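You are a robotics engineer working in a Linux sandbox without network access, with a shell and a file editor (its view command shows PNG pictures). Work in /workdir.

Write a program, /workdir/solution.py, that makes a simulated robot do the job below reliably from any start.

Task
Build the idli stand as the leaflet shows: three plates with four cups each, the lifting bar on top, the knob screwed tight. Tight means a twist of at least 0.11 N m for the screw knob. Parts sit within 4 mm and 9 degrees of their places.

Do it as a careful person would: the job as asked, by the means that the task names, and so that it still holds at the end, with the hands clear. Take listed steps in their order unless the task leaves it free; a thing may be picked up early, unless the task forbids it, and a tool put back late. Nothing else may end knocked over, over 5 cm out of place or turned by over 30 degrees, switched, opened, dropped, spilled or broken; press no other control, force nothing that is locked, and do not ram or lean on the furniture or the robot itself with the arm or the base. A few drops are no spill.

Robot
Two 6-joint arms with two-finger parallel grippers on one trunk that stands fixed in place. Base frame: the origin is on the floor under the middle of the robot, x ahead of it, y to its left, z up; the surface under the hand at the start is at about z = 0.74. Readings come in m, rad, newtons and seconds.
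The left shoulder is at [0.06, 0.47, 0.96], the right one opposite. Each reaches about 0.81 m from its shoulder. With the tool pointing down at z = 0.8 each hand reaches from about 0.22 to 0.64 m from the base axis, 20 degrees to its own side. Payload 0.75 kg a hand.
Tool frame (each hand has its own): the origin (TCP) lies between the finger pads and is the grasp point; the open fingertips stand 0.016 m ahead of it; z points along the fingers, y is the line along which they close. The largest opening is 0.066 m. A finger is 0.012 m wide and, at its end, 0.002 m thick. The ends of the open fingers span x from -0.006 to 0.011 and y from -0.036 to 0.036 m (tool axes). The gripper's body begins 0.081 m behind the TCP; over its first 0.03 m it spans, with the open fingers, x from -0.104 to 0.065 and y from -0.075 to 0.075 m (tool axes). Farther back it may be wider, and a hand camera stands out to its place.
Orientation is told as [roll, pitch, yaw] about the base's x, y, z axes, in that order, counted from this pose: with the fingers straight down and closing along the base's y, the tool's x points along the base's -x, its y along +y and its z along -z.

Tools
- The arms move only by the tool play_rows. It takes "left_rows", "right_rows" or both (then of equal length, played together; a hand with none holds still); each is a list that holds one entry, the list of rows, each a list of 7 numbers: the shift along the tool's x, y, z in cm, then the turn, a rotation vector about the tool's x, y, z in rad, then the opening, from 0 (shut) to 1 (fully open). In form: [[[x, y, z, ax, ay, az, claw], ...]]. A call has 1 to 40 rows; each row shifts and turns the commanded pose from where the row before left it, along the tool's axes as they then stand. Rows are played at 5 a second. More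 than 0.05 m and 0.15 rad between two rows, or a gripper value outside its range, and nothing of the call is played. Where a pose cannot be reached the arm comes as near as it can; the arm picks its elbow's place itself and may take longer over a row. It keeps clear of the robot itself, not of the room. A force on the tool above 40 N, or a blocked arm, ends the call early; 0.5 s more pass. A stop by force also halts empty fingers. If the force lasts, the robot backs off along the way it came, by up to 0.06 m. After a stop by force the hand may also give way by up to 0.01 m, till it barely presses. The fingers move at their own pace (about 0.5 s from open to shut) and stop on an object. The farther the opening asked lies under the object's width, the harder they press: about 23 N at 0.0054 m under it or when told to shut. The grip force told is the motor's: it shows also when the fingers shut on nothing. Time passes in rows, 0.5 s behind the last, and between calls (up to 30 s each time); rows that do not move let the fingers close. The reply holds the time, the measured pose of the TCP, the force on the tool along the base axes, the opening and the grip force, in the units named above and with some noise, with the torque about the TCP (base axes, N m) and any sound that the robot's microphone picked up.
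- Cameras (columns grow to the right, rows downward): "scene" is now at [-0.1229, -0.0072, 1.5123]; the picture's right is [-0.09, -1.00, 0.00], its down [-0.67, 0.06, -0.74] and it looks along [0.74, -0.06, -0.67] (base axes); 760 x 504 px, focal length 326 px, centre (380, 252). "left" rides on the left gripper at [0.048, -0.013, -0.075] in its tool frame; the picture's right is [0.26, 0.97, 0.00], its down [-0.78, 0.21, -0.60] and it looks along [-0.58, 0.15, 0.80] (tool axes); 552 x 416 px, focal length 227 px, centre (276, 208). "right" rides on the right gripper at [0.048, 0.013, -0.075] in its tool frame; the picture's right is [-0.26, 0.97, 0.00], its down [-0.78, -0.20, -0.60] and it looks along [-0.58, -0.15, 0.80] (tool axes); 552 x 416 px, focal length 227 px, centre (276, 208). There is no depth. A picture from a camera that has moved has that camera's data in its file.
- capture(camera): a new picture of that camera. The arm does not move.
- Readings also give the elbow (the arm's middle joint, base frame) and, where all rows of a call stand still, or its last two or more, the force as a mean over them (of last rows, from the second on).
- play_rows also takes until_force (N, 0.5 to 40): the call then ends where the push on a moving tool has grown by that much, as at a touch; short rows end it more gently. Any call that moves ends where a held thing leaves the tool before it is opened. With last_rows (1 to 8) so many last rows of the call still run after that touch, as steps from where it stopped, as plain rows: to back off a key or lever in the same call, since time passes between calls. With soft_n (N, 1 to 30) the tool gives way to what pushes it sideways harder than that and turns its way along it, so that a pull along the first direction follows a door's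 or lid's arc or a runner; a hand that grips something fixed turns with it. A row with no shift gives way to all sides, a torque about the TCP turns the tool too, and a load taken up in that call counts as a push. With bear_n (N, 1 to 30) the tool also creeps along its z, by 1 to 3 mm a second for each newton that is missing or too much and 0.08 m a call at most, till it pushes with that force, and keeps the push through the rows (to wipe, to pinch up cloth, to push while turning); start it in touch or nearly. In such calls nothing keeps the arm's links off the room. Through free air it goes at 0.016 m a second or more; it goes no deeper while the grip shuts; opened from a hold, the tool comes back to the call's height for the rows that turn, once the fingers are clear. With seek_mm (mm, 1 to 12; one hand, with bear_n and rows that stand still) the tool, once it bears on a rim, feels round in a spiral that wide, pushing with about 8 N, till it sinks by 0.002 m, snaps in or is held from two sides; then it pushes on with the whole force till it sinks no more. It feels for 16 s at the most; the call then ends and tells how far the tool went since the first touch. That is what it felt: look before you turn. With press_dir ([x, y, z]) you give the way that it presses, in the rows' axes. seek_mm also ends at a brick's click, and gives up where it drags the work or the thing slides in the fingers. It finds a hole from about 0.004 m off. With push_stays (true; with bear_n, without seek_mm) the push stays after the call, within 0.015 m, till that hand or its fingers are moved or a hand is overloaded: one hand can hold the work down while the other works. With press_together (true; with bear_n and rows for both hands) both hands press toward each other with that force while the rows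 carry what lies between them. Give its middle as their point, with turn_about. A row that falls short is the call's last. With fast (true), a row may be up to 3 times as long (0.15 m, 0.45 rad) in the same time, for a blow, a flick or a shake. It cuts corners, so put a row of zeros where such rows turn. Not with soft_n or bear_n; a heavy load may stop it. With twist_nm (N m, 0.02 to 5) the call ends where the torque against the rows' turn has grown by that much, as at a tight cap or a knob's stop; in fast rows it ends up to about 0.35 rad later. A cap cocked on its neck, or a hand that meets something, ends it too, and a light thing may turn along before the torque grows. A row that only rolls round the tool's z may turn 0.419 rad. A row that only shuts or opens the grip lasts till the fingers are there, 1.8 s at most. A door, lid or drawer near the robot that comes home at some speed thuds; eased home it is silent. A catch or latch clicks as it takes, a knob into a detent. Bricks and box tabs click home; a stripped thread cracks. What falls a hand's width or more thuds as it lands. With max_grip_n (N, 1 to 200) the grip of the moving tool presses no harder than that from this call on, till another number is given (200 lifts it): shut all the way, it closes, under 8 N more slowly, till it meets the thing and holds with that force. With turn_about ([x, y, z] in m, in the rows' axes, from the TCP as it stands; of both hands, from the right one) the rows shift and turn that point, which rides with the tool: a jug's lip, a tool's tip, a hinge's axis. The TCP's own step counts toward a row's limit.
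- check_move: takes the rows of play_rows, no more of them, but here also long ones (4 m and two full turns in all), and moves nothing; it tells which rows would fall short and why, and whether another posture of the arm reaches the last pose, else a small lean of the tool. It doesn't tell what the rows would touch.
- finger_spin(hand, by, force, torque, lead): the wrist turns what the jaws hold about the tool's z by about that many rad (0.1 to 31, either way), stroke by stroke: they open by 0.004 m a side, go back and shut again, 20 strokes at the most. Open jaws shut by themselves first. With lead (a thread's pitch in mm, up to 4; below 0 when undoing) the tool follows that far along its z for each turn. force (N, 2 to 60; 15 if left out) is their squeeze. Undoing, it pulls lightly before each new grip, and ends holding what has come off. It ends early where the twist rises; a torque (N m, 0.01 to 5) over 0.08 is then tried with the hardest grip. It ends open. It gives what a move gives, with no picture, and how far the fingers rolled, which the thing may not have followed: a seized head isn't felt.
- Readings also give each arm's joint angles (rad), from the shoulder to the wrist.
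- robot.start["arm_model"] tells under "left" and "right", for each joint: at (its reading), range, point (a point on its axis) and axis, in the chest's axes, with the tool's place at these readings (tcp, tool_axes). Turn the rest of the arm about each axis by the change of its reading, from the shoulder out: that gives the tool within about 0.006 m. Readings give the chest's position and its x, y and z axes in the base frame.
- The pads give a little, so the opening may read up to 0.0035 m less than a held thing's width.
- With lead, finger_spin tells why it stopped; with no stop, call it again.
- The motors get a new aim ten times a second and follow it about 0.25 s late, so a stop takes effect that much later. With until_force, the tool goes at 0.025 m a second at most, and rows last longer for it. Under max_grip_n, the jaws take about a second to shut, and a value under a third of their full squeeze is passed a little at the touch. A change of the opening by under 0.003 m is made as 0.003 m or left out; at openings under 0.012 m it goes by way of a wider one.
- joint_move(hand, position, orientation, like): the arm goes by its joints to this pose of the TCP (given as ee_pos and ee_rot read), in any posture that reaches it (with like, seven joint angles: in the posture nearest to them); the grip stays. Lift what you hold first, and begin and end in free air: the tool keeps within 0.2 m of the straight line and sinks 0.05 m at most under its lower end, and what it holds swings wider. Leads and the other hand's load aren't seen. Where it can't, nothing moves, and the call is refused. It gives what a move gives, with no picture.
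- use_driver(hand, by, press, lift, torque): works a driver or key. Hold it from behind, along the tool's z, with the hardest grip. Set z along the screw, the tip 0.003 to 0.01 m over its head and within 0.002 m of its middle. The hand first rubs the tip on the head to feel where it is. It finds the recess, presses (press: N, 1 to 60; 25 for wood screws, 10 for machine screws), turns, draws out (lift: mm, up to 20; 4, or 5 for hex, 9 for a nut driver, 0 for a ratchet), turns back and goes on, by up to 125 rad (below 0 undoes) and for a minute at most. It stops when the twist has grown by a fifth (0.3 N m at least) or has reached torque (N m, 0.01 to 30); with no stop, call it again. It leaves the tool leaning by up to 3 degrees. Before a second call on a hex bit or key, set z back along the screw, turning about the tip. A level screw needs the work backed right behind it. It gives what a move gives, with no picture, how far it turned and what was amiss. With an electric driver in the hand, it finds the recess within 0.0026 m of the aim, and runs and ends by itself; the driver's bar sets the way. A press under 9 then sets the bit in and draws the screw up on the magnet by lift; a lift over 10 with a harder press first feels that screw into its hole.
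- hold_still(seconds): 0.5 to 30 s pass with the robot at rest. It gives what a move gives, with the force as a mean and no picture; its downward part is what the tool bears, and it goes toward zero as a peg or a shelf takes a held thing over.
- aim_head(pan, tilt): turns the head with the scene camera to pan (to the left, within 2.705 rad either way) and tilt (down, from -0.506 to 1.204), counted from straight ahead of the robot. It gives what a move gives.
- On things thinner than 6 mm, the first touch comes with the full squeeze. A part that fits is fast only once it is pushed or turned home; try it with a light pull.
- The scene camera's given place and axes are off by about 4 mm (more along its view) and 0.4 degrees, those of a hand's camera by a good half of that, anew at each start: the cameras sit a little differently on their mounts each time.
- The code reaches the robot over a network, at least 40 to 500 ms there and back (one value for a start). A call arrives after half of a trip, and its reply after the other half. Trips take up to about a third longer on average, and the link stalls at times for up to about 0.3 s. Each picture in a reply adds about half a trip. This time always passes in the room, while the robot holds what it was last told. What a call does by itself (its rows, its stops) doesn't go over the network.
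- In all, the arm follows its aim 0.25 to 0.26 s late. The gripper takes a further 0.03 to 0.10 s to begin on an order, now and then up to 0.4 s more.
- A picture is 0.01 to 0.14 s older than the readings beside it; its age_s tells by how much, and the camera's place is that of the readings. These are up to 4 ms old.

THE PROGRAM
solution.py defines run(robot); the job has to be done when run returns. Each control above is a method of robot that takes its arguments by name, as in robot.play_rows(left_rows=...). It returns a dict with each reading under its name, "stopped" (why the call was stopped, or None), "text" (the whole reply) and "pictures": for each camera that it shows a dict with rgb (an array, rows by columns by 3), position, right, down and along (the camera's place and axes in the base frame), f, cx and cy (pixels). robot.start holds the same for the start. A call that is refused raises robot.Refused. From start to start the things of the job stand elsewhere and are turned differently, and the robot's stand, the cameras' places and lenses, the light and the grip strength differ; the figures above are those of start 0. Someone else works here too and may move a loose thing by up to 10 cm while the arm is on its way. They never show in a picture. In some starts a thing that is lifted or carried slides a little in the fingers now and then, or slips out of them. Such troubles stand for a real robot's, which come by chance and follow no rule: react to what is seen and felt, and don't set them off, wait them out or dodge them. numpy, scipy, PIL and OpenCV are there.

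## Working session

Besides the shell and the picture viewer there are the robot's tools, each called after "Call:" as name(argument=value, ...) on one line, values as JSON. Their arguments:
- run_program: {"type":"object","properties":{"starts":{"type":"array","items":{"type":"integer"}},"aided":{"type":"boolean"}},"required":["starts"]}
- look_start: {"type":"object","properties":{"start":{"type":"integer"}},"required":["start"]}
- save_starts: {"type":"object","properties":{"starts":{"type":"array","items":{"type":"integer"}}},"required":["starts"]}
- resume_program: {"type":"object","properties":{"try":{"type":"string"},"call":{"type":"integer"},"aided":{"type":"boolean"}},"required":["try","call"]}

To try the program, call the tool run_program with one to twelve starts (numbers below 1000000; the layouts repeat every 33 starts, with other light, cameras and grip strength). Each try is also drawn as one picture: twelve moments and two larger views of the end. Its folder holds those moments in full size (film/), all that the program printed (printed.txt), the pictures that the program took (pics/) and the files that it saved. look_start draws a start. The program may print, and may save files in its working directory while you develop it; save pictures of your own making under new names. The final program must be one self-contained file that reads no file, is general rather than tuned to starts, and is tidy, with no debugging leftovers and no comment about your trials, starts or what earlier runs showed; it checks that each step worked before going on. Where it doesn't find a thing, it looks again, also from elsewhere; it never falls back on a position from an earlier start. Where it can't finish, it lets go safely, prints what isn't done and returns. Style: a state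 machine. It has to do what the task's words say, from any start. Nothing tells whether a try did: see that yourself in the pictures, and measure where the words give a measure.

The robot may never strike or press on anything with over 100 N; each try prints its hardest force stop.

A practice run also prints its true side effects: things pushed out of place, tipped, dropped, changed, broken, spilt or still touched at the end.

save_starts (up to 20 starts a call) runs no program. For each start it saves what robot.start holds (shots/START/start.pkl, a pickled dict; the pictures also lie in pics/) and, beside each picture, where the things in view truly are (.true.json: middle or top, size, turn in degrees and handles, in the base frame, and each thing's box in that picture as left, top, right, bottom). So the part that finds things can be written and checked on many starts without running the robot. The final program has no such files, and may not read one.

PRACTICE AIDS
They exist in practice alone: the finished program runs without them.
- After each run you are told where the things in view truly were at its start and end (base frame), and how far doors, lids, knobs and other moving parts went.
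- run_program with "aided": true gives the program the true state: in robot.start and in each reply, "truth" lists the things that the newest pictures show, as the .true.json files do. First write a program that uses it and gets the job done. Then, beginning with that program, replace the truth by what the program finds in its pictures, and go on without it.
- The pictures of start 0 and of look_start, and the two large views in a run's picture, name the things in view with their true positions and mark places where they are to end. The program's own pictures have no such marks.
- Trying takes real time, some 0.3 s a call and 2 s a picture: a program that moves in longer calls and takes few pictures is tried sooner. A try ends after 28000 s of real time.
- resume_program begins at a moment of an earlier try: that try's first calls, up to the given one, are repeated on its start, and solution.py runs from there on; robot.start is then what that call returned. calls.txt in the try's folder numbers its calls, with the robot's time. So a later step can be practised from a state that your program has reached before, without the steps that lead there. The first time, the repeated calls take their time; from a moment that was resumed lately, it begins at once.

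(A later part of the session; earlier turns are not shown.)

View /workdir/tmp/m1.png

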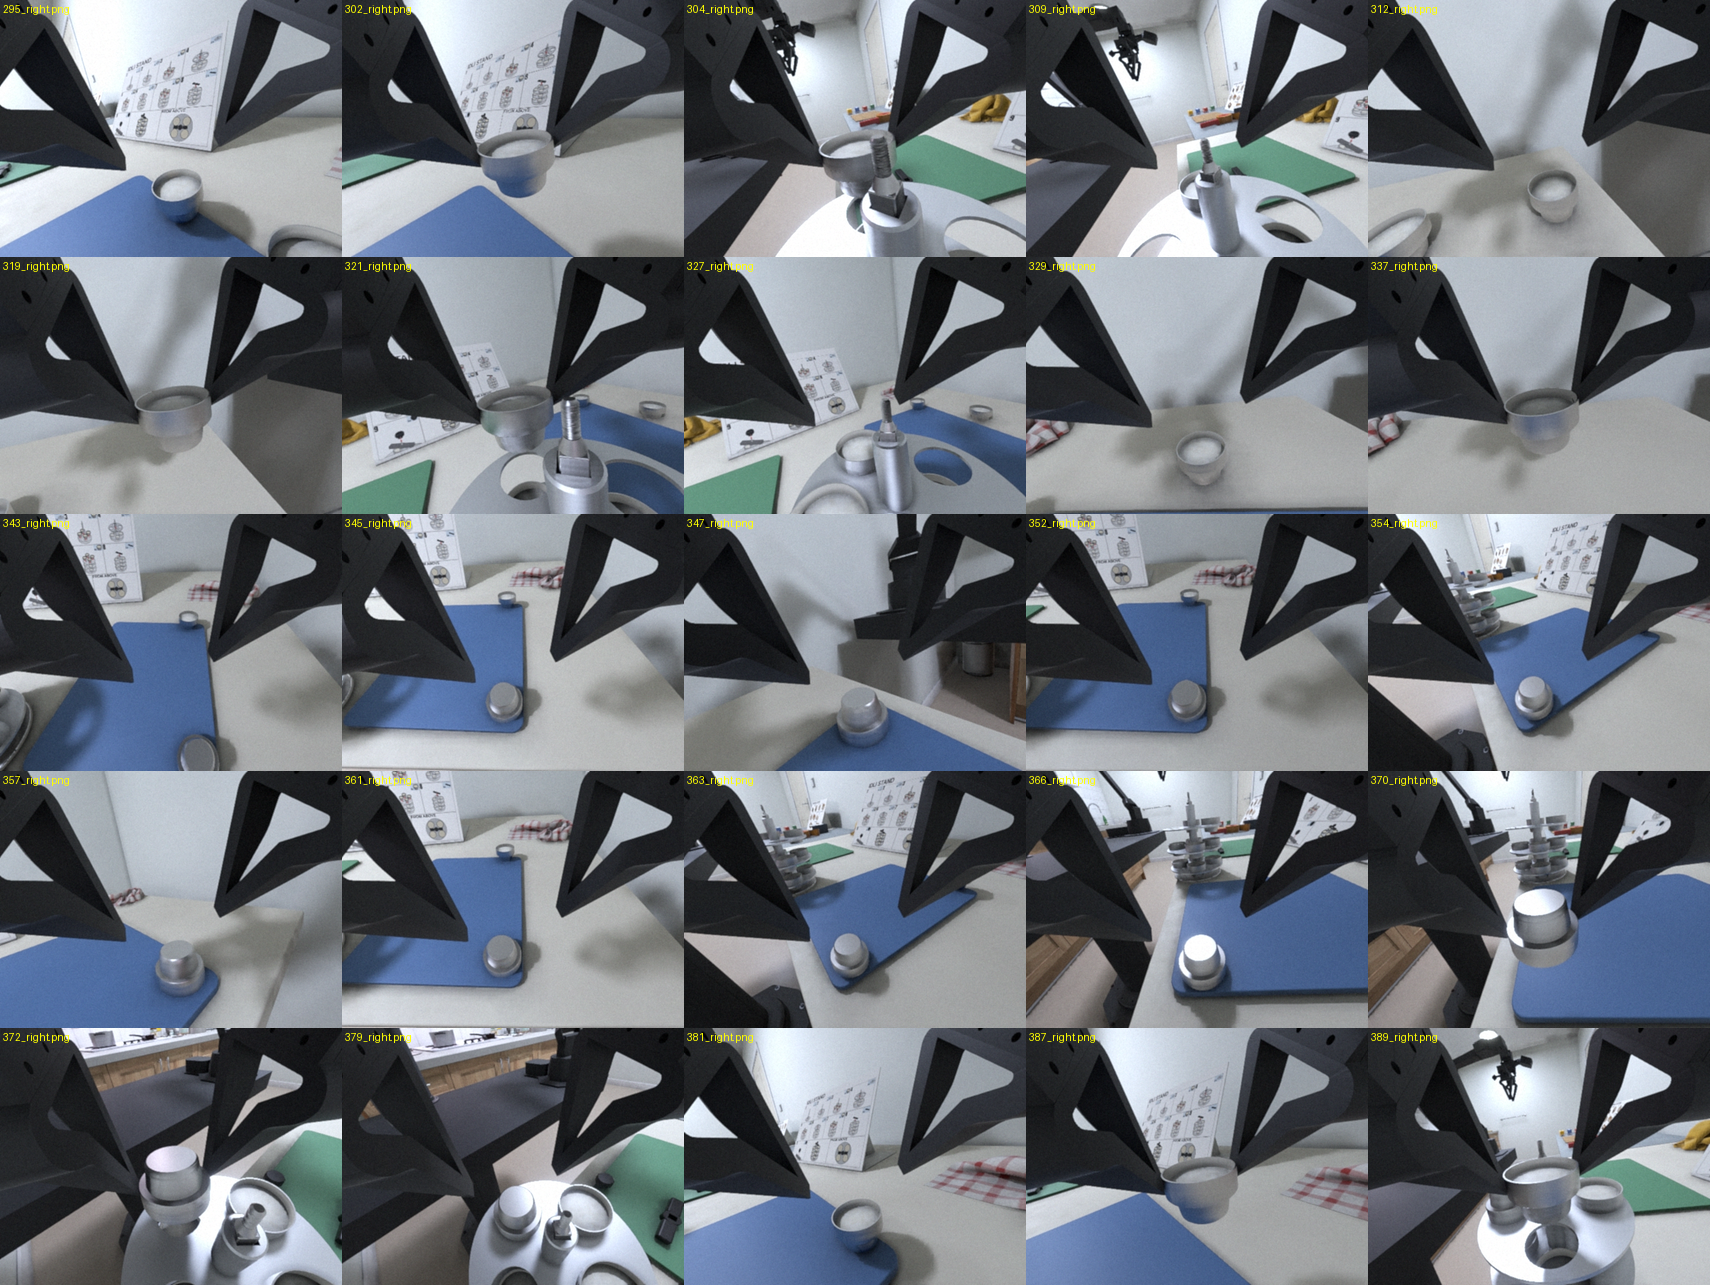

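```bash
cd /workdir
cat src/b_shapes.py src/c_vision.py
```

```text
# ---------------------------------------------------------------- the parts' shapes

def cylinders(pose, solids):
    """Rows of middle, axis, radius and half height for solids given as x, y, radius, bottom, top."""
    middles = pose.outer(np.c_[solids[:, :2], solids[:, 3:].mean(1)])
    return np.c_[middles, np.tile(pose.axis, (len(solids), 1)), solids[:, 2], (solids[:, 4] - solids[:, 3]) / 2]


def split(points, solids):
    """Each point's height along each cylinder and its offset across it."""
    offsets = points[:, None] - solids[:, :3]
    heights = (offsets * solids[:, 3:6]).sum(2)
    return heights, offsets - heights[..., None] * solids[:, 3:6]


def hidden(points, eye, solids, skin):
    """Tells which points are hidden from the eye by cylinders made smaller by skin."""
    (h0, r0), (h1, r1) = split(points, solids), split(eye[None], solids)
    half, rise, run = solids[:, 7] - skin, h1 - h0 + 1e-12, r1 - r0
    a, b = (-half - h0) / rise, (half - h0) / rise
    enter, leave = np.maximum(np.minimum(a, b), 0), np.minimum(np.maximum(a, b), 1)
    nearest = np.clip(-(r0 * run).sum(2) / ((run * run).sum(2) + 1e-12), enter, leave)
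    inside = np.linalg.norm(r0 + nearest[..., None] * run, axis=2) < solids[:, 6] - skin
    return (inside & (enter < leave)).any(1)


def clearance(points, solids):
    """Each point's distance from the nearest cylinder, below zero inside."""
    heights, across = split(points, solids)
    a, b = np.linalg.norm(across, axis=2) - solids[:, 6], np.abs(heights) - solids[:, 7]
    return (np.hypot(np.maximum(a, 0), np.maximum(b, 0)) + np.minimum(np.maximum(a, b), 0)).min(1)


def ring(radius, z, count, weight=1., x=0., y=0.):
    """Rows of point, tangent and weight along a level circle (mm)."""
    a = (np.arange(count) + 0.5) * 2 * np.pi / count
    return np.c_[x + radius * np.cos(a), y + radius * np.sin(a), z + 0 * a, -np.sin(a), np.cos(a), 0 * a, weight + 0 * a]


def line(start, end, count, weight=1.):
    span = np.subtract(end, start)
    points = start + (np.arange(count)[:, None] + 0.5) / count * span
    return np.c_[points, np.tile([*unit(span), weight], (count, 1))]


def square(half, z, count, weight=1.):
    corners = [rz(k * np.pi / 2) @ [half, half, z] for k in range(5)]
    return np.concatenate([line(a, b, count, weight) for a, b in zip(corners, corners[1:])])


@dataclass(eq=False)
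class Shape:
    """A kind of part, in mm, with the origin under its middle."""

    name: str
    period: float       # the turn after which it looks the same, 0 if it is round
    mass: float
    edges: list         # fixed curves
    solids: list        # x, y, radius, bottom, top of cylinders that hide edges and have to be kept clear of
    slop: tuple         # how far a fit may be off for want of a better model: mm, tilt and turn in degrees
    sure: float         # the quality from which on a fit counts
    cones: list = ()    # bottom radius, bottom, top radius, top, points, weight
    boxes: list = ()    # middle, half sizes, spacing of points, weight of inner edges
    sunk: list = ()     # curves inside, seen through the open top
    tilts: tuple = (0,)
    dark: bool = False

    def __post_init__(self):
        self.edges, self.solids = np.concatenate(self.edges), MM * np.array(self.solids, float)
        self.height = self.solids[:, 4].max()
        self.radius = (np.hypot(*self.solids[:, :2].T) + self.solids[:, 2]).max()

    def lowest(self, pose):
        solids = cylinders(pose, self.solids)
        return (solids[:, 2] - solids[:, 7] * abs(pose.axis[2]) - solids[:, 6] * np.sin(pose.tilt)).min()

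    def resting(self, place, R):
        """The pose with these axes in which the part lies on a surface, its middle over place."""
        pose = Pose(place - self.height / 2 * R[:, 2], R)
        return pose + (place[2] - self.lowest(pose)) * UP

    def attitudes(self, tilt):
        """Axes for all the ways in which the part may be turned at a tilt (degrees) about its x axis."""
        span, step = 6.28 if tilt % 180 else self.period or 0.1, 7.5 if self is BAR or tilt == 0 else 22.5
        return [rz(angle) @ rx(tilt * DEG) for angle in np.arange(0, span, step * DEG)]

    def flanks(self, eye):
        for r0, z0, r1, z1, count, weight in self.cones:
            level = r0 + (r1 - r0) * (eye[2] - z0) / (z1 - z0)
            if abs(level) < np.hypot(eye[0], eye[1]):
                for side in (1, -1):
                    out = toward(bearing(eye) + side * np.arccos(level / np.hypot(eye[0], eye[1])))
                    yield line(r0 * out + z0 * UP, r1 * out + z1 * UP, count, weight)

    def box_edges(self, eye):
        for middle, half, spacing, inner in self.boxes:
            for along in range(3):
                a, b, span = (along + 1) % 3, (along + 2) % 3, np.eye(3)[along] * (half[along] - 1)
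                for i, j in ((1, 1), (1, -1), (-1, 1), (-1, -1)):
                    faces = int(i * (eye[a] - middle[a]) > half[a]) + int(j * (eye[b] - middle[b]) > half[b])
                    count = int(2 * half[along] / spacing)
                    if faces and count:
                        centre = middle + i * half[a] * np.eye(3)[a] + j * half[b] * np.eye(3)[b]
                        yield line(centre - span, centre + span, count, 1. if faces == 1 else inner)

    def sunk_edges(self, eye):
        top = self.height / MM
        for rows in self.sunk if eye[2] > top else ():
            exits = rows[:, :2] + (eye[:2] - rows[:, :2]) * (top - rows[:, 2:3]) / (eye[2] - rows[:, 2:3])
            yield rows[np.linalg.norm(exits, axis=1) < 0.9 * self.radius / MM]

    def outline(self, pose, eye):
        """Points, tangents and weights of the edges that the part at this pose shows to the eye."""
        local, solids = pose.inner(eye), cylinders(Pose(), self.solids)
        rows = np.concatenate([self.edges, *self.flanks(local / MM), *self.box_edges(local / MM)])
        if self.dark:
            rays = unit(MM * rows[:, :3] - local)
            behind, aside = MM * rows[:, :3] + 0.03 * rays, 2.2 * MM * unit(np.cross(rays, rows[:, 3:6]))
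            rows[hidden(behind + aside, local, solids, 0) & hidden(behind - aside, local, solids, 0), 6] *= 0.15
        rows = np.concatenate([rows[~hidden(MM * rows[:, :3], local, solids, 0.4 * MM)], *self.sunk_edges(local / MM)])
        return pose.outer(MM * rows[:, :3]), rows[:, 3:6] @ pose.R.T, rows[:, 6]


class Stack:
    """Parts that are put together, as one shape with the first one's origin."""

    def __init__(self, parts):
        self.members = [(part.shape, parts[0].pose().inverse() @ part.pose()) for part in parts]
        self.height, self.dark = parts[0].shape.height, False

    def outline(self, pose, eye):
        solids, shown = [cylinders(pose @ local, shape.solids) for shape, local in self.members], []
        for k, (shape, local) in enumerate(self.members):
            edges = shape.outline(pose @ local, eye)
            covered = hidden(edges[0], eye, np.concatenate([np.zeros((0, 8)), *solids[:k], *solids[k + 1:]]), -0.5 * MM)
            shown.append([column[~covered] for column in edges])
        return [np.concatenate(column) for column in zip(*shown)]


HOLES = [48 * toward(np.pi / 4 + k * np.pi / 2) for k in range(4)]

STAND = Shape('stand', np.pi / 2, 0, slop=(0.25, 0.2, 8), sure=0.45,
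              edges=[ring(69.7, 4.6, 72), ring(11.7, 25, 16, 0.6), ring(14, 6.6, 16, 0.6), square(4.9, 183, 2, 0.7)],
              solids=[(0, 0, 69.7, 0, 4.6), (0, 0, 12, 4, 25), (0, 0, 5.2, 24, 183), (0, 0, 3, 182, 202)],
              cones=[(14, 7, 11.7, 25, 4, 0.7), (2.9, 188, 2.9, 201, 4, 1), (4.9, 183, 2.9, 188, 2, 0.7)],
              boxes=[((0, 0, 104), (4.9, 4.9, 79), 6, 0.6)])
PLATE = Shape('plate', np.pi / 2, 0.05, slop=(0.25, 0.3, 0.2), sure=0.5,
              edges=[ring(76, 3, 72), square(5.3, 50, 2), ring(11, 50, 14, 0.5)] + [ring(20.5, 3, 24, 1, x, y) for x, y, _ in HOLES],
              solids=[(0, 0, 76, 0, 3), (0, 0, 11, 2, 50)],
              cones=[(11, 5, 11, 48, 8, 1)])
CUP = Shape('cup', 0, 0.02, slop=(0.3, 1, 1), sure=0.5, tilts=(0, 64, 180),
            edges=[ring(24.15, 32, 48), ring(24.5, 18, 36, 0.4), ring(16.8, 1.6, 24, 0.5)], sunk=[ring(21.5, 22, 40, 0.7)],
            solids=[(0, 0, 24.5, 18, 32), (0, 0, 18.3, 8, 19), (0, 0, 16.7, 0, 9)],
            cones=[(24.5, 18, 24.5, 32, 5, 1), (16.8, 1.6, 20.1, 18, 5, 0.8)])
BAR = Shape('bar', np.pi, 0.02, slop=(0.4, 2, 0.5), sure=0.4, tilts=(0, 90), dark=True,
            edges=[ring(11.7, 13, 20), ring(11.7, 0, 20), square(5.3, 13, 3, 1.5), square(5.3, 0, 3, 1.5)],
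            solids=[(0, 0, 11.7, 0, 13)] + [(x, 0, 7.5, 2, 11.5) for x in (-41, -32, -23, -14, 14, 23, 32, 41)],
            boxes=[((x, 0, 6.8), (18, 8.1, 5), 3, 0.3) for x in (-29.4, 29.4)])
KNOB = Shape('knob', 0, 0.01, slop=(0.4, 2, 1), sure=0.39, tilts=(0, 52, 180, 90), dark=True,
             edges=[ring(14, 26, 32), ring(16, 22, 32), ring(16, 11, 32), ring(8.3, 0, 16, 0.7)],
             solids=[(0, 0, 16, 11, 22), (0, 0, 14, 21, 26), (0, 0, 8.3, 0, 12)],
             cones=[(16, 11, 16, 22, 4, 1), (16, 22, 14, 26, 2, 1), (8.3, 0, 8.3, 11, 3, 1)])

# ---------------------------------------------------------------- pictures

def sample(image, pixels):
    """Interpolated values of an image at an array (rows, columns, 2) of places, zero outside."""
    pixels = np.clip(pixels, -9, 9999).astype(np.float32)
    return np.concatenate([cv2.remap(image, pixels[k:k + 30000], None, cv2.INTER_LINEAR)
                           for k in range(0, len(pixels), 30000)])


def picture_pose(picture):
    u, _, v = np.linalg.svd(np.array([picture['right'], picture['down'], picture['along']]).T)
    return Pose(picture['position'], u @ v)


class Fit:
    """A part's pose in one picture: how well it fits, and the equations rows @ twist = values that it gives."""

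    def __init__(self, pose, quality=0., share=0., weight=0., rows=None, values=None):
        self.pose, self.quality, self.share, self.rows, self.values = pose, quality, share, rows, values
        self.evidence = quality * np.sqrt(weight)


class View:
    """A picture, with the best known pose of its camera."""

    def __init__(self, picture, camera):
        self.camera, self.pose = camera, camera.pose()
        self.focal, self.centre = picture['f'], np.array([picture['cx'], picture['cy']]) - 0.5
        image = np.asarray(picture['rgb'], np.float32)
        self.image = cv2.GaussianBlur(image * (180 / np.percentile(image, 80)), (0, 0), 0.7)
        self.free = np.ones(image.shape[:2], np.float32)
        for piece in camera.blinds():
            pixels = cv2.convexHull(self.project(piece).astype(np.int32))
            cv2.fillConvexPoly(self.free, pixels, 0)
            cv2.polylines(self.free, [pixels], True, 0, 13)
        dark = self.image.max(2) < 85
        self.blacks = cv2.dilate(self.free * dark, np.ones((7, 7)))
        self.black = np.array(cv2.mean(self.image, np.uint8(dark & (self.free == 0)))[:3]) + 0.01
        gx, gy = cv2.Sobel(self.image, -1, 1, 0) / 8, cv2.Sobel(self.image, -1, 0, 1) / 8
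        tensor = cv2.GaussianBlur(np.dstack([(gx * gx).sum(2), (gy * gy).sum(2), (gx * gy).sum(2)]), (0, 0), 0.6)
        energy = tensor[..., 0] + tensor[..., 1]
        self.noise = np.sqrt(np.percentile(energy, 35))
        broad = sum((cv2.GaussianBlur(g, (0, 0), 2.5) ** 2).sum(2) for g in (gx, gy))
        sharp = np.maximum(np.sqrt(energy) - 0.85 * np.sqrt(broad), 0) ** 2
        strength = self.free * sharp / (sharp + (0.6 + 1.3 * self.noise) ** 2) / (energy + 1e-6)
        directions = np.dstack([tensor[..., 0] - tensor[..., 1], 2 * tensor[..., 2]]) * strength[..., None]
        self.directions = {0: directions.astype(np.float32)}

    def without_arms(self):
        """This view less its large black areas, which are the robot's own arms."""
        black = np.uint8((self.image.max(2) < 85) & (np.ptp(self.image, axis=2) < 25))
        black = cv2.morphologyEx(black, cv2.MORPH_OPEN, np.ones((7, 7)))
        self.free[cv2.dilate(black, np.ones((7, 7))) > 0] = 0
        return self

    def unexplained(self, outlines):
        """A copy of this view in which the edges at these pixels do not count."""
        view, left = copy(self), np.ones_like(self.free)
        for pixels, normals in outlines:
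            for ends in np.int32(np.round(np.stack([pixels + k * normals[:, ::-1] * [1, -1] for k in (-3, 3)], 1))):
                cv2.line(left, *ends.tolist(), 0, 3)
        view.directions = {0: self.directions[0] * left[..., None]}
        return view

    def project(self, points):
        local = self.pose.inner(points)
        return local[..., :2] / np.maximum(local[..., 2:], 0.004) * self.focal + self.centre

    def slopes(self, points, origin):
        """How the points' pixels move with a twist about origin: an array (point, 2, 6)."""
        local = self.pose.inner(points)
        depth = np.maximum(local[:, 2], 0.004)[:, None, None]
        shift = (self.pose.R.T[:2] - local[:, :2, None] / depth * self.pose.axis) * self.focal / depth
        return np.concatenate([shift, np.cross((points - origin)[:, None], shift)], axis=2)

    def visible(self, shape, pose, solids):
        """Points, pixels, normals and weights of the part's edges in sight, and their share of all its edges."""
        points, tangents, weights = shape.outline(pose, self.pose.p)
        pixels = self.project(points)
        keep = (sample(self.free, pixels[None])[0] > 0.99) & (self.pose.inner(points)[:, 2] > 0.02)
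        if keep.any() and len(solids):
            keep[keep] = ~hidden(points[keep] + 0.004 * unit(self.pose.p - points[keep]), self.pose.p, solids, -0.3 * MM)
        along = unit(self.project(points + 1e-4 * tangents) - pixels)
        return points[keep], pixels[keep], along[keep, ::-1] * [1, -1], weights[keep], weights @ keep / weights.sum()

    def agreement(self, pixels, normals, blur=0):
        """For each pixel of each set: 1 where it lies on an edge across its normal, 0 where on none."""
        if blur not in self.directions:
            self.directions[blur] = cv2.GaussianBlur(self.directions[0], (0, 0), blur)
        doubled = np.c_[normals[:, 0] ** 2 - normals[:, 1] ** 2, 2 * normals[:, 0] * normals[:, 1]]
        return np.einsum('spk,pk->sp', sample(self.directions[blur], pixels), doubled)

    def quality(self, pixels, normals, weights):
        """The mean agreement of an outline, counting most the direction in which it agrees least."""
        agreement, ways = self.agreement(pixels[None], normals)[0], np.arange(8) * np.pi / 8
        shares = ((normals @ [np.cos(ways), np.sin(ways)]) ** 2 + 0.03) * weights[:, None]
        return (agreement @ shares / shares.sum(0)).min()

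    def edges(self, pixels, normals, reach):
        """The offset of the likeliest edge along each normal, and how far to trust it."""
        steps = np.arange(-reach - 1, reach + 1.01, 0.5)
        path = pixels[:, None] + steps[:, None] * normals[:, None]
        profile = sample(self.image, path)
        slope = np.linalg.norm(profile[:, 2:] - profile[:, :-2], axis=2)
        peaks = (slope[:, 1:-1] > slope[:, :-2]) & (slope[:, 1:-1] >= slope[:, 2:])
        merit = peaks * np.minimum(slope[:, 1:-1], 25) * np.exp(-(steps[2:-2] / reach) ** 2)
        best, every = merit.argmax(1), np.arange(len(pixels))
        a, b, c = (slope[every, best + k] for k in range(3))
        offsets = steps[best + 2] + 0.25 * (a - c) / np.minimum(a - 2 * b + c, -1e-6)
        trust = np.clip((b - 1.5 * self.noise) / (2 + 3 * self.noise), 0, 1) * (merit.max(1) > 0)
        return np.clip(offsets, -reach, reach), trust * (sample(self.free, path).min(1) > 0.99)

    def refine(self, shape, pose, doubt, solids, reaches=(3, 2, 2, 1.5, 1.5)):
        """Draws the outline onto the picture's edges; doubt is the covariance of the pose that it starts from."""
        start, firmness = pose, np.linalg.inv(doubt)
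        for reach in reaches:
            points, pixels, normals, weights, share = self.visible(shape, pose, solids)
            if len(points) < 10:
                return Fit(pose)
            offsets, trust = self.edges(pixels, normals, reach)
            rows = np.einsum('pk,pkj->pj', normals, self.slopes(points, pose.p))
            span = np.linalg.norm(np.ptp(pixels, axis=0))
            trust *= weights * min(1, span / len(points), 60 / len(points)) / 0.45 ** 2
            pull, step = firmness @ (start - pose), np.zeros(6)
            for softness in (reach, 0.5 * reach, 0.35 * reach):
                w = trust / (1 + ((offsets - rows @ step) / softness) ** 2) ** 2
                information, drive = rows.T @ (w[:, None] * rows), rows.T @ (w * offsets)
                step = np.linalg.solve(information + firmness, drive + pull)
            pose = pose.moved(step)
        quality = self.quality(pixels + self.slopes(points, pose.p) @ step, normals, weights)
        return Fit(pose, quality, share, weights.sum(), np.sqrt(w)[:, None] * rows, np.sqrt(w) * (offsets - rows @ step))

    def best_shifts(self, pixels, normals, weights, slopes, doubt, count):
        """Some unlike changes of unknowns, drawn from doubt, that lay the pixels onto edges; the best first."""
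        def ranked(mean, spread, draws):
            tried = random.multivariate_normal(mean, spread, draws, check_valid='ignore')
            moves = np.tensordot(tried, slopes, (1, 2))
            scores = self.agreement(pixels + moves, normals, 3 if moves.std(0).mean() > 4 else 1.5) @ weights
            return tried[np.argsort(-scores)], scores.max()

        def apart(changes, other):
            return np.abs(np.einsum('sj,pj->sp', changes - other, across)).mean(1)

        random, across, found = np.random.default_rng(0), np.einsum('pk,pkj->pj', normals, slopes), []
        drawn = ranked(np.zeros(len(doubt)), doubt, 2000)[0][:120]
        seeds = drawn
        while len(seeds) and len(found) < count:
            best, seeds = drawn[np.argsort(apart(drawn, seeds[0]))[:8]], seeds[apart(seeds, seeds[0]) > 2.5]
            mean = best[0]
            for draws in (300, 200, 200):
                tried, score = ranked(mean, 1.2 * np.cov(best.T) + 0.005 * doubt, draws)
                best, mean = tried[:10], tried[:4].mean(0)
            found.append((score, mean))
        return [mean for _, mean in sorted(found, key=lambda item: -item[0])]

    def locate(self, shape, pose, doubt, solids):
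        """The best fit of a part that is expected at pose."""
        def worth(fit):
            return fit.evidence - 0.04 * (fit.pose - pose) @ np.linalg.solve(doubt, fit.pose - pose)

        fits = [self.refine(shape, pose, doubt, solids)]
        points, pixels, normals, weights, _ = self.visible(shape, pose, solids)
        if len(points) >= 10:
            slopes = self.slopes(points, pose.p)
            scatter = np.sqrt(np.einsum('pki,ij,pkj->p', slopes, doubt, slopes).mean())
            if fits[0].quality < 0.6 or scatter > 4:
                shifts = self.best_shifts(pixels, normals, weights, slopes, doubt, 4 if scatter > 4 else 1)
                fits += [self.refine(shape, pose.moved(shift), doubt, solids) for shift in shifts]
            if scatter > 4:
                for start in (pose, max(fits, key=worth).pose):
                    fits.append(self.refine(shape, start, doubt, solids, (12, 8, 5, 3, 2, 2, 1.5)))
        return max(fits, key=worth)

    def colour(self, points):
        return sample(self.image, self.project(points)[None])[0]

    def is_tinted(self, colours):
        """Tells whether colours differ in hue from the black fingers, as a shadow on a mat does."""
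        if not self.camera.carrier:
            return False
        colours = colours * self.black.mean() / self.black
        return np.median(np.ptp(colours, axis=1) / (colours.max(1) + 20)) > 0.18

    def has_tone(self, shape, pose):
        """Tells whether the picture is as black, or as pale, as the part is where it would cover it."""
        around = [0.4 * shape.radius * toward(k * np.pi / 2) + 0.7 * shape.height * UP for k in range(4) if shape is not BAR]
        points = np.r_[cylinders(pose, shape.solids)[:, :3], pose.outer(np.reshape(around, (-1, 3)))]
        colours = self.colour(points)
        if shape.dark:
            return np.mean(colours.max(1) < 95) > 0.75 and not self.is_tinted(colours)
        return np.mean((colours.min(1) > 45) & (np.ptp(colours, axis=1) < 0.45 * colours.max(1))) > 0.4

    def scan(self, shape, poses, half, count):
        """The likeliest places of a part within half (m) to each side of any of the poses, best first."""
        found = []
        for pose in poses:
            step = max(2 * MM, 1.2 * np.linalg.norm(pose.p - self.pose.p) / self.focal)
            ticks = np.arange(-half, half + step, step)
            shifts = np.stack(np.meshgrid(ticks, ticks, [0]), -1).reshape(-1, 3)
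            middles = self.project(pose.outer(shape.height / 2 * UP) + shifts)[None]
            worth_it = (sample(self.blacks if shape.dark else self.free, middles)[0] > 0.5)
            if not worth_it.any():
                continue
            points, _, normals, weights, share = self.visible(shape, pose + shifts[worth_it].mean(0), [])
            if share < 0.2:
                continue
            some, scores = slice(None, None, 1 + len(points) // 56), np.zeros(len(shifts), np.float32)
            offsets = shifts[worth_it] - shifts[worth_it].mean(0)
            local = np.float32(self.pose.inner(points[some])) + np.float32(offsets @ self.pose.R)[:, None]
            pixels = local[..., :2] * (self.focal / np.maximum(local[..., 2:], 0.004)) + np.float32(self.centre)
            scores[worth_it] = self.agreement(pixels, normals[some], 0.8) @ weights[some] / weights[some].sum()
            grid = scores.reshape(len(ticks), -1)
            peaks = np.flatnonzero((grid == cv2.dilate(grid, np.ones((7, 7)))) & (grid > 0.12))
            found += [(scores[k], pose + shifts[k]) for k in peaks[np.argsort(-scores[peaks])[:3]]]
        return [pose for _, pose in sorted(found, key=lambda item: -item[0])[:count]]
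```

```bash
cd /workdir && cat src/d_estimate.py src/e_room.py
```

```text
# ---------------------------------------------------------------- what is known about the room and the arms

def spread(*sigmas):
    """Covariance of a pose from the standard deviations of x, y, z (mm) and of the turns about them (degrees)."""
    return np.diag((np.array(sigmas) * np.repeat([MM, DEG], 3)) ** 2)


class Estimate:
    """One Kalman filter over the arms' errors, the cameras' mounts and the parts' poses."""

    def __init__(self):
        self.covariance, self.members = np.zeros((0, 0)), []

    def enrol(self, member, doubt):
        member.span = slice(len(self.covariance), len(self.covariance) + len(doubt))
        self.covariance = np.pad(self.covariance, (0, len(doubt)))
        self.members.append(member)
        self.fade(member.span, 0, doubt)

    def fade(self, span, keep, added):
        self.covariance[span] *= keep
        self.covariance[:, span] *= keep
        self.covariance[span, span] += added

    def blank(self):
        return np.zeros((6, len(self.covariance)))

    def correct(self, rows, values, limit):
        """Takes in rows @ change = values (unit noise), unless that is more surprising than limit."""
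        cross = self.covariance @ rows.T
        inverse = np.linalg.inv(rows @ cross + np.eye(len(values)))
        if values @ inverse @ values > limit:
            return False
        change = cross @ inverse @ values
        self.covariance -= cross @ inverse @ cross.T
        self.covariance = (self.covariance + self.covariance.T) / 2
        for member in self.members:
            member.adjust(change[member.span])
        return True


class Wrist:
    """Where an arm's tool truly is, given its joint readings.

    The unknowns are the joints' zero errors, their bending under load, a shift of the whole arm, and a small
    rest that changes with the posture.
    """

    REST = spread(0.45, 0.45, 0.45, 0.15, 0.15, 0.15)

    def __init__(self, estimate, chain, q):
        self.estimate, self.chain, self.q, self.seen_at, self.load = estimate, chain, q, q, 0.
        self.errors = np.zeros(19)
        sigmas = np.r_[DEG * np.array([0.6, 0.5, 0.5, 2, 2, 4]), 0.001, 0.0015, 0.004, 0.004, [2.5 * MM] * 3]
        estimate.enrol(self, np.diag(np.r_[sigmas ** 2, np.diag(self.REST)]))

    def adjust(self, change):
        self.errors += change

    def slack(self, q):
        return self.errors[:6] + np.r_[0, self.errors[6:10], 0] * self.chain.torques(q, self.load)

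    def pose(self, q=None):
        q = self.q if q is None else q
        return (self.chain.pose(q + self.slack(q)) + self.errors[10:13]).moved(self.errors[13:])

    def reading(self, pose):
        """The joint readings at which the tool truly has this pose, or None."""
        q = self.chain.solve(pose.moved(-self.errors[13:]) + -self.errors[10:13])
        return None if q is None else q - self.slack(q - self.errors[:6])

    def slopes(self, point):
        jacobian, matrix = self.chain.jacobian(self.q + self.slack(self.q)), self.estimate.blank()
        bending = (jacobian * self.chain.torques(self.q, self.load))[:, 1:5]
        matrix[:, self.span] = carried(self.pose().p, point) @ np.c_[jacobian, bending, np.eye(6, 3), np.eye(6)]
        return matrix

    def age(self):
        """Lets the posture's own error fade by how far the arm has moved since its last picture."""
        keep = np.exp(-0.05 - np.linalg.norm(self.q - self.seen_at) / 0.6)
        self.errors[13:] *= keep
        self.estimate.fade(slice(self.span.stop - 6, self.span.stop), keep, (1 - keep ** 2) * self.REST)
        self.seen_at = self.q


class Body:
    """Something with an estimated pose, at rest in the room or riding on a carrier (a wrist or another body)."""

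    def __init__(self, estimate, local, doubt, carrier=None):
        self.estimate, self.local, self.carrier = estimate, local, carrier
        estimate.enrol(self, doubt)

    def adjust(self, change):
        self.local = self.local.moved(change)

    def frame(self):
        return self.carrier.pose() if self.carrier else Pose()

    def pose(self):
        return self.frame() @ self.local

    def slopes(self, point):
        matrix = self.carrier.slopes(point) if self.carrier else self.estimate.blank()
        matrix[:, self.span] = carried(self.pose().p, point) @ both(self.frame().R)
        return matrix

    def reset(self, pose, doubt, carrier=None):
        """Forgets all about the body but that it is near this pose."""
        self.carrier = carrier
        self.local = self.frame().inverse() @ pose
        self.estimate.fade(self.span, 0, both(self.frame().R.T) @ doubt @ both(self.frame().R))

    def loosen(self, doubt):
        self.estimate.fade(self.span, 1, both(self.frame().R.T) @ doubt @ both(self.frame().R))


class Camera(Body):
    gap = None

    def blinds(self):
        """Convex pieces that stand in the camera's way."""
        return [self.frame().outer(piece) for piece in fingers(self.gap)] if self.carrier else []


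class Part(Body):
    """A part is known once it has been sighted, proven when its sightings add up, joined when it is built in."""

    def __init__(self, estimate, shape):
        super().__init__(estimate, Pose(), np.eye(6))
        self.shape, self.known, self.joined, self.credit = shape, False, False, 0.
        self.last_place, self.failed_grips = None, []

    @property
    def proven(self):
        return self.credit >= 1

    @proven.setter
    def proven(self, sure):
        self.credit = float(sure)

    def middle(self):
        return self.pose().outer(self.shape.height / 2 * UP)

    def solids(self):
        return cylinders(self.pose(), self.shape.solids)

    def rides_on(self, other):
        return self is other or isinstance(self.carrier, Part) and self.carrier.rides_on(other)

    def relative_slopes(self, camera):
        point = self.pose().p
        return self.slopes(point) - camera.slopes(point)

    def doubt(self, camera):
        """Covariance of the pose as this camera would see it."""
        slopes = self.relative_slopes(camera)
        return slopes @ self.estimate.covariance @ slopes.T

    def take_in(self, fit, view, limit):
        """Uses a fit to improve all estimates; refuses one that contradicts them."""
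        pose = self.pose()
        found = self.nearest_twin(view.camera.pose() @ view.pose.inverse() @ fit.pose)
        u, strengths, v = np.linalg.svd(fit.rows, full_matrices=False)
        rows = strengths[:, None] * v
        (shift, tilt, spin), ray = self.shape.slop, self.middle() - view.pose.p
        depth = np.r_[ray * np.linalg.norm(ray) * 0.25 / (view.focal * self.shape.radius), 0, 0, 0]
        slop = spread(shift, shift, shift, tilt, tilt, spin) + np.outer(depth, depth)
        soften = np.linalg.inv(np.linalg.cholesky(np.eye(6) + rows @ slop @ rows.T))
        values = u.T @ fit.values + rows @ (found - pose)
        return self.estimate.correct(soften @ rows @ self.relative_slopes(view.camera), soften @ values, limit)

    def nearest_twin(self, pose):
        """Of the poses in which the part looks the same as in this one, the nearest to its own."""
        M = pose.R.T @ self.pose().R
        angle, period = np.arctan2(M[1, 0] - M[0, 1], M[0, 0] + M[1, 1]), self.shape.period
        return Pose(pose.p, pose.R @ rz(np.round(angle / period) * period if period else angle))


FLAT = spread(10, 10, 0.1, 0.03, 0.03, 25)
LOOSE = spread(8, 8, 4, 10, 10, 12)
SNUG = spread(0.7, 0.7, 0.4, 1.2, 1.2, 3)
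FAINT, CLEAR, PLAIN = 0.75, 1.12, 1.3       # qualities of a fit, as shares of the shape's own measure


class Room:
    """The mats and the parts, as far as they have been seen."""

    def __init__(self):
        self.estimate, self.mats, self.front, self.back = Estimate(), [], 0.2, 0.9
        shapes = [STAND] + [PLATE] * 3 + [BAR, KNOB] + [CUP] * 12
        self.parts = [Part(self.estimate, shape) for shape in shapes]
        self.stand, self.bar, self.knob = self.parts[0], self.parts[4], self.parts[5]

    def loose(self, shape):
        return [part for part in self.parts if part.shape is shape and part.known and not part.carrier]

    def missing(self, shape):
        return [part for part in self.parts if part.shape is shape and not part.known]

    def built(self):
        """The stand and what is on it."""
        return [part for part in self.parts if part.known and part.rides_on(self.stand)]

    def solids(self, *without):
        kept = [part.solids() for part in self.parts if part.known and part not in without]
        return np.concatenate([np.zeros((0, 8)), *kept])

    def find_mats(self, view):
        """Finds the green and the blue mat; each is kept as its least and greatest x and y."""
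        xs, ys = np.arange(0.15, 0.9, 0.002), np.arange(-0.65, 0.65, 0.002)
        grid = np.stack(np.meshgrid(xs, ys, [MAT], indexing='ij'), -1)[:, :, 0]
        plan = sample(view.image, view.project(grid))
        red, green, blue = np.moveaxis(plan / np.median(plan[plan.min(2) > 130], axis=0), 2, 0)
        self.mats = []
        for mask in ((green > 1.2 * red) & (green > 1.12 * blue), (blue > 1.5 * red) & (blue > 1.15 * green)):
            mask = cv2.morphologyEx(np.uint8(mask & (green > 0.15)), cv2.MORPH_OPEN, np.ones((2, 2)))
            count, labels = cv2.connectedComponents(cv2.dilate(mask, np.ones((15, 15))))
            sizes = np.bincount(labels[mask > 0], minlength=count)
            if sizes.max() > 2000:
                i, j = np.nonzero((labels == sizes.argmax()) & (mask > 0))
                self.mats.append(np.percentile(np.c_[xs[i], ys[j]], [0.1, 99.9], axis=0))
        if len(self.mats) == 2:
            self.front, self.back = min(low[0] for low, _ in self.mats), max(high[0] for _, high in self.mats)
        return len(self.mats) == 2

    def inside_mat(self, point):
        """How far a point lies inside a mat's edge, below zero outside."""
        return max(min(*(point[:2] - low), *(high - point[:2])) for low, high in self.mats)

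    def gap_middle(self):
        return (self.mats[0][0, 1] + self.mats[1][1, 1]) / 2

    def surface(self, point):
        return np.r_[point[:2], MAT if self.inside_mat(point) > 0 else TABLE]

    def deck(self):
        """The middle of the top plate's upper face, or of that of the stand's foot."""
        return max((part.pose().p for part in self.built() if part.shape in (STAND, PLATE)), key=lambda p: p[2]) + 0.003 * UP

    def over_stand(self, point, radius=0.085):
        return self.stand.known and np.linalg.norm((point - self.stand.pose().p)[:2]) < radius

    def rests(self, shape, pose):
        """Tells whether a part at this pose would lie on the table, a mat or the stand."""
        if shape is not STAND and self.over_stand(pose.p):
            return shape.lowest(pose) > self.deck()[2] - 0.022
        inside = self.inside_mat(pose.p)
        low, high = MAT if inside > shape.radius else TABLE, MAT if inside > -shape.radius else TABLE
        return low - 0.006 < shape.lowest(pose) < high + 0.006

    def is_vacant(self, shape, pose, solids):
        """Tells whether a part could be at this pose without being in the leaflet or in another part."""
        points = pose.outer([0.15 * shape.height * UP, 0.5 * shape.height * UP])
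        in_leaflet = pose.p[0] > self.back + 0.04 and abs(pose.p[1] - self.gap_middle()) < 0.16
        return not in_leaflet and (not len(solids) or clearance(points, solids).min() > 0.007)

    def accept(self, part, fit, view):
        """Takes in a good fit.  A single part that isn't where it was thought to be starts anew where it is seen."""
        if part.known and part.take_in(fit, view, 35):
            return self.note(part, fit, view)
        if part.joined:
            if fit.quality < PLAIN * part.shape.sure or np.linalg.norm(part.middle() - view.pose.p) > 0.22:
                return False
            self.stand.loosen(spread(3, 3, 0, 0, 0, 4))
            return part.take_in(fit, view, 25) and self.note(part, fit, view)
        seen = view.camera.pose() @ view.pose.inverse() @ fit.pose
        if part is self.stand:
            seen = Pose([*seen.p[:2], TABLE], rz(seen.yaw))
        elif part.known and not part.carrier and self.rests(part.shape, part.pose()) and not self.rests(part.shape, seen):
            return False
        elif part is self.bar and seen.tilt > 60 * DEG and seen.axis @ part.pose().axis < 0:
            seen = seen @ Pose(BAR.height * UP, rx(np.pi))
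        part.reset(part.nearest_twin(seen) if part.known else seen, FLAT if part is self.stand else LOOSE, part.carrier)
        part.known, part.proven = True, part.known and part.proven
        part.take_in(fit, view, 35)
        return self.note(part, fit, view)

    def note(self, part, fit, view):
        """Counts a sighting toward the part's proof, unless it is that of another part."""
        view.pose = view.camera.pose()
        if not part.carrier and self.has_double(part.shape, part.pose(), part):
            part.known = False
            return False
        if not part.proven and view.camera.carrier and fit.share > 0.45 and np.linalg.norm(part.pose().p - view.pose.p) < 0.3:
            part.credit += (fit.quality / part.shape.sure - 0.65) / (PLAIN - 0.65)
            if part.proven and not part.carrier:
                self.ground(part)
        if part.proven:
            part.last_place = part.middle()
        return True

    def has_double(self, shape, pose, but=None):
        """Tells whether another part of this shape is at about this pose."""
        middle = pose.outer(shape.height / 2 * UP)
        return any(np.linalg.norm(part.middle() - middle) < 0.028
                   for part in self.parts if part.known and part.shape is shape and part is not but)

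    def ground(self, part):
        """Uses that a part which is seen to stand flat on a mat or the table does so exactly."""
        pose = part.pose()
        miss = Pose(self.surface(pose.p), rz(pose.yaw)) - pose
        if abs(self.inside_mat(pose.p)) > 0.025 and abs(miss[2]) < 0.004 and pose.tilt < 4 * DEG:
            sigmas = np.array([0.3 * MM, 0.3 * DEG, 0.3 * DEG])
            self.estimate.correct(part.slopes(pose.p)[2:5] / sigmas[:, None], miss[2:5] / sigmas, 16)

    def weigh_attitudes(self, part, views):
        """Lays a loose part in that one of its resting attitudes which fits all the views best."""
        def fitted(pose):
            for reaches in ((8, 5, 3), (4, 3, 2)):
                fits = [view.refine(shape, pose, spread(3, 3, 0.7, 1.5, 1.5, 8), solids, reaches) for view in views]
                pose = pose.moved(np.mean([fit.pose - pose for fit in fits], axis=0))
            return np.mean([view.refine(shape, pose, SNUG, solids, (2, 1.5)).quality for view in views]), pose

        shape, solids, place = part.shape, self.solids(part), self.surface(part.middle())
        poses = [shape.resting(place, R) for tilt in shape.tilts for R in shape.attitudes(tilt)]
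        quality, pose = max(map(fitted, poses), key=lambda item: item[0] + 0.02 * (item[1].tilt < 0.2))
        if quality > fitted(part.pose())[0] - 0.04:
            part.reset(pose, spread(1.5, 1.5, 1, 1.5, 1.5, 6))
            part.proven = part.proven or quality > shape.sure

    def check(self, view, part, expected):
        """Looks for a known part where it should be.  Tells True if it is seen, False if it is clearly not there.

        For a part that is being handled or examined, a faint outline in the right place will do.
        """
        shape, solids = part.shape, self.solids(part)
        share = view.visible(shape, part.pose(), solids)[4]
        if share < 0.25:
            return None
        fit = view.locate(shape, part.pose(), 2 * part.doubt(view.camera) + spread(1, 1, 1, 1, 1, 1), solids)
        if fit.quality > shape.sure and fit.share > 0.2 and self.accept(part, fit, view):
            return True
        in_place = expected and fit.share > 0.2 and np.linalg.norm(fit.pose.p - part.pose().p) < 0.005
        if in_place and fit.quality > FAINT * shape.sure and part.take_in(fit, view, 20):
            return self.note(part, fit, view)
        return False if fit.quality < 0.55 * shape.sure * min(share / 0.6, 1) else None

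    def find_stand(self, view):
        """Looks for the stand, with all that is on it, round about its last place; tells whether it was found."""
        stack, last, solids = Stack(self.built()), self.stand.pose(), self.solids(*self.built())
        poses = [Pose(last.p + [x, y, 0], rz(last.yaw + turned * DEG))
                 for x, y in product((0, -0.08, 0.08), repeat=2) for turned in range(-40, 41, 10)]
        fits = [view.refine(stack, pose, FLAT, solids) for pose in [last, *view.scan(stack, poses, 0.04, 8)]]
        best = max(fits, key=lambda fit: fit.evidence)
        shift, turned = np.linalg.norm(best.pose.p - last.p), abs(wrap(best.pose.yaw - last.yaw))
        if best.quality < 0.35 or best.share < (0.08 if shift < 0.006 else 0.4):
            return False
        if shift > 0.006 or self.stand.joined and turned > 6 * DEG:
            self.stand.reset(Pose([*best.pose.p[:2], TABLE], rz(best.pose.yaw)), FLAT / 9)
        return True

    def unexplained(self, view):
        seen = [view.visible(part.shape, part.pose(), self.solids(part)) for part in self.parts if part.known and part.proven]
        return view.unexplained([edges[1:3] for edges in seen])

    def admit(self, shape, fit, view):
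        """Takes a fit as the first sighting of the missing part that was last nearest to it."""
        part = min(self.missing(shape), key=lambda part: np.linalg.norm(part.pose().p - fit.pose.p))
        part.carrier = None
        self.accept(part, fit, view)

    def discover(self, view, shape, low, high, tilts, least=CLEAR):
        """Looks for the parts of a shape whose places are not known, between two corners of the table."""
        if not self.missing(shape):
            return
        centres = [np.array([x, y, TABLE]) for x in np.arange(max(low[0], self.front - 0.06) + 0.04, high[0] + 0.04, 0.08)
                   for y in np.arange(low[1] + 0.04, high[1] + 0.04, 0.08)]
        places = [centre if shape is STAND else self.surface(centre) for centre in centres
                  if not view.camera.carrier or np.linalg.norm(centre - view.pose.p) < 0.31 + shape.radius]
        rest, count = self.unexplained(view), 2 * len(self.missing(shape)) + 4
        fits = [fit for tilt in tilts for fit in self.candidates(rest, shape, places, tilt, count)]
        for fit in sorted(fits, key=lambda fit: 0.25 * (fit.pose.tilt > 0.6) - fit.evidence):
            good = fit.quality > least * shape.sure and fit.share > 0.45 and self.rests(shape, fit.pose)
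            if good and self.missing(shape) and rest.has_tone(shape, fit.pose) and self.is_vacant(shape, fit.pose, self.solids()):
                self.admit(shape, fit, view)

    def discover_on_stand(self, view, shape, seats):
        """Looks for a missing part that has fallen into one of the seats (poses), or lies astray on the stand."""
        solids, deck, rest = self.solids(), self.deck(), self.unexplained(view)
        poses = [shape.resting(deck + rise * UP, R) for rise in (-0.01, 0, 0.012) for tilt in (25, *shape.tilts) for R in shape.attitudes(tilt)]
        fits = [(rest.locate(shape, seat, SNUG, solids), 1.3) for seat in seats]
        fits += [(rest.locate(shape, seat + 0.008 * UP, LOOSE, solids), 1) for seat in seats]
        fits += [(rest.refine(shape, pose, LOOSE / 4, solids), 1) for pose in rest.scan(shape, poses, 0.07, 20)]
        for fit, _ in sorted(fits, key=lambda item: -item[0].evidence * item[1]):
            good = fit.quality > 0.9 * shape.sure and fit.share > 0.4 and self.rests(shape, fit.pose)
            if good and not self.has_double(shape, fit.pose) and rest.has_tone(shape, fit.pose):
                return self.admit(shape, fit, view)

    def candidates(self, view, shape, places, tilt, count):
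        """Fits of a shape that lies at a tilt (degrees) near one of the places."""
        solids, middles = self.solids(), np.zeros((0, 3))
        for pose in view.scan(shape, [shape.resting(place, R) for place in places for R in shape.attitudes(tilt)], 0.04, 30 * count):
            pose = pose if shape is STAND else self.settled(shape, pose, view)
            middle = pose.outer(shape.height / 2 * UP)
            twins = np.sum(np.linalg.norm(middles - middle, axis=1) < 0.02)
            if len(middles) < count and twins < 3 and view.has_tone(shape, pose) and self.is_vacant(shape, pose, solids):
                middles = np.r_[middles, [middle]]
                if shape is STAND:
                    yield view.refine(shape, pose, FLAT, solids)
                elif view.camera.carrier and abs(self.inside_mat(pose.p)) < shape.radius and not twins:
                    yield view.locate(shape, pose, spread(4, 4, 3, 12, 12, 6), solids)
                else:
                    yield view.refine(shape, pose, LOOSE / 4, solids)

    def settled(self, shape, pose, view):
        """The pose moved along the line of sight till the part lies on the surface that is under it."""
        ray = pose.p - view.pose.p
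        return pose + ray / ray[2] * (self.surface(pose.p)[2] - shape.lowest(pose))
```

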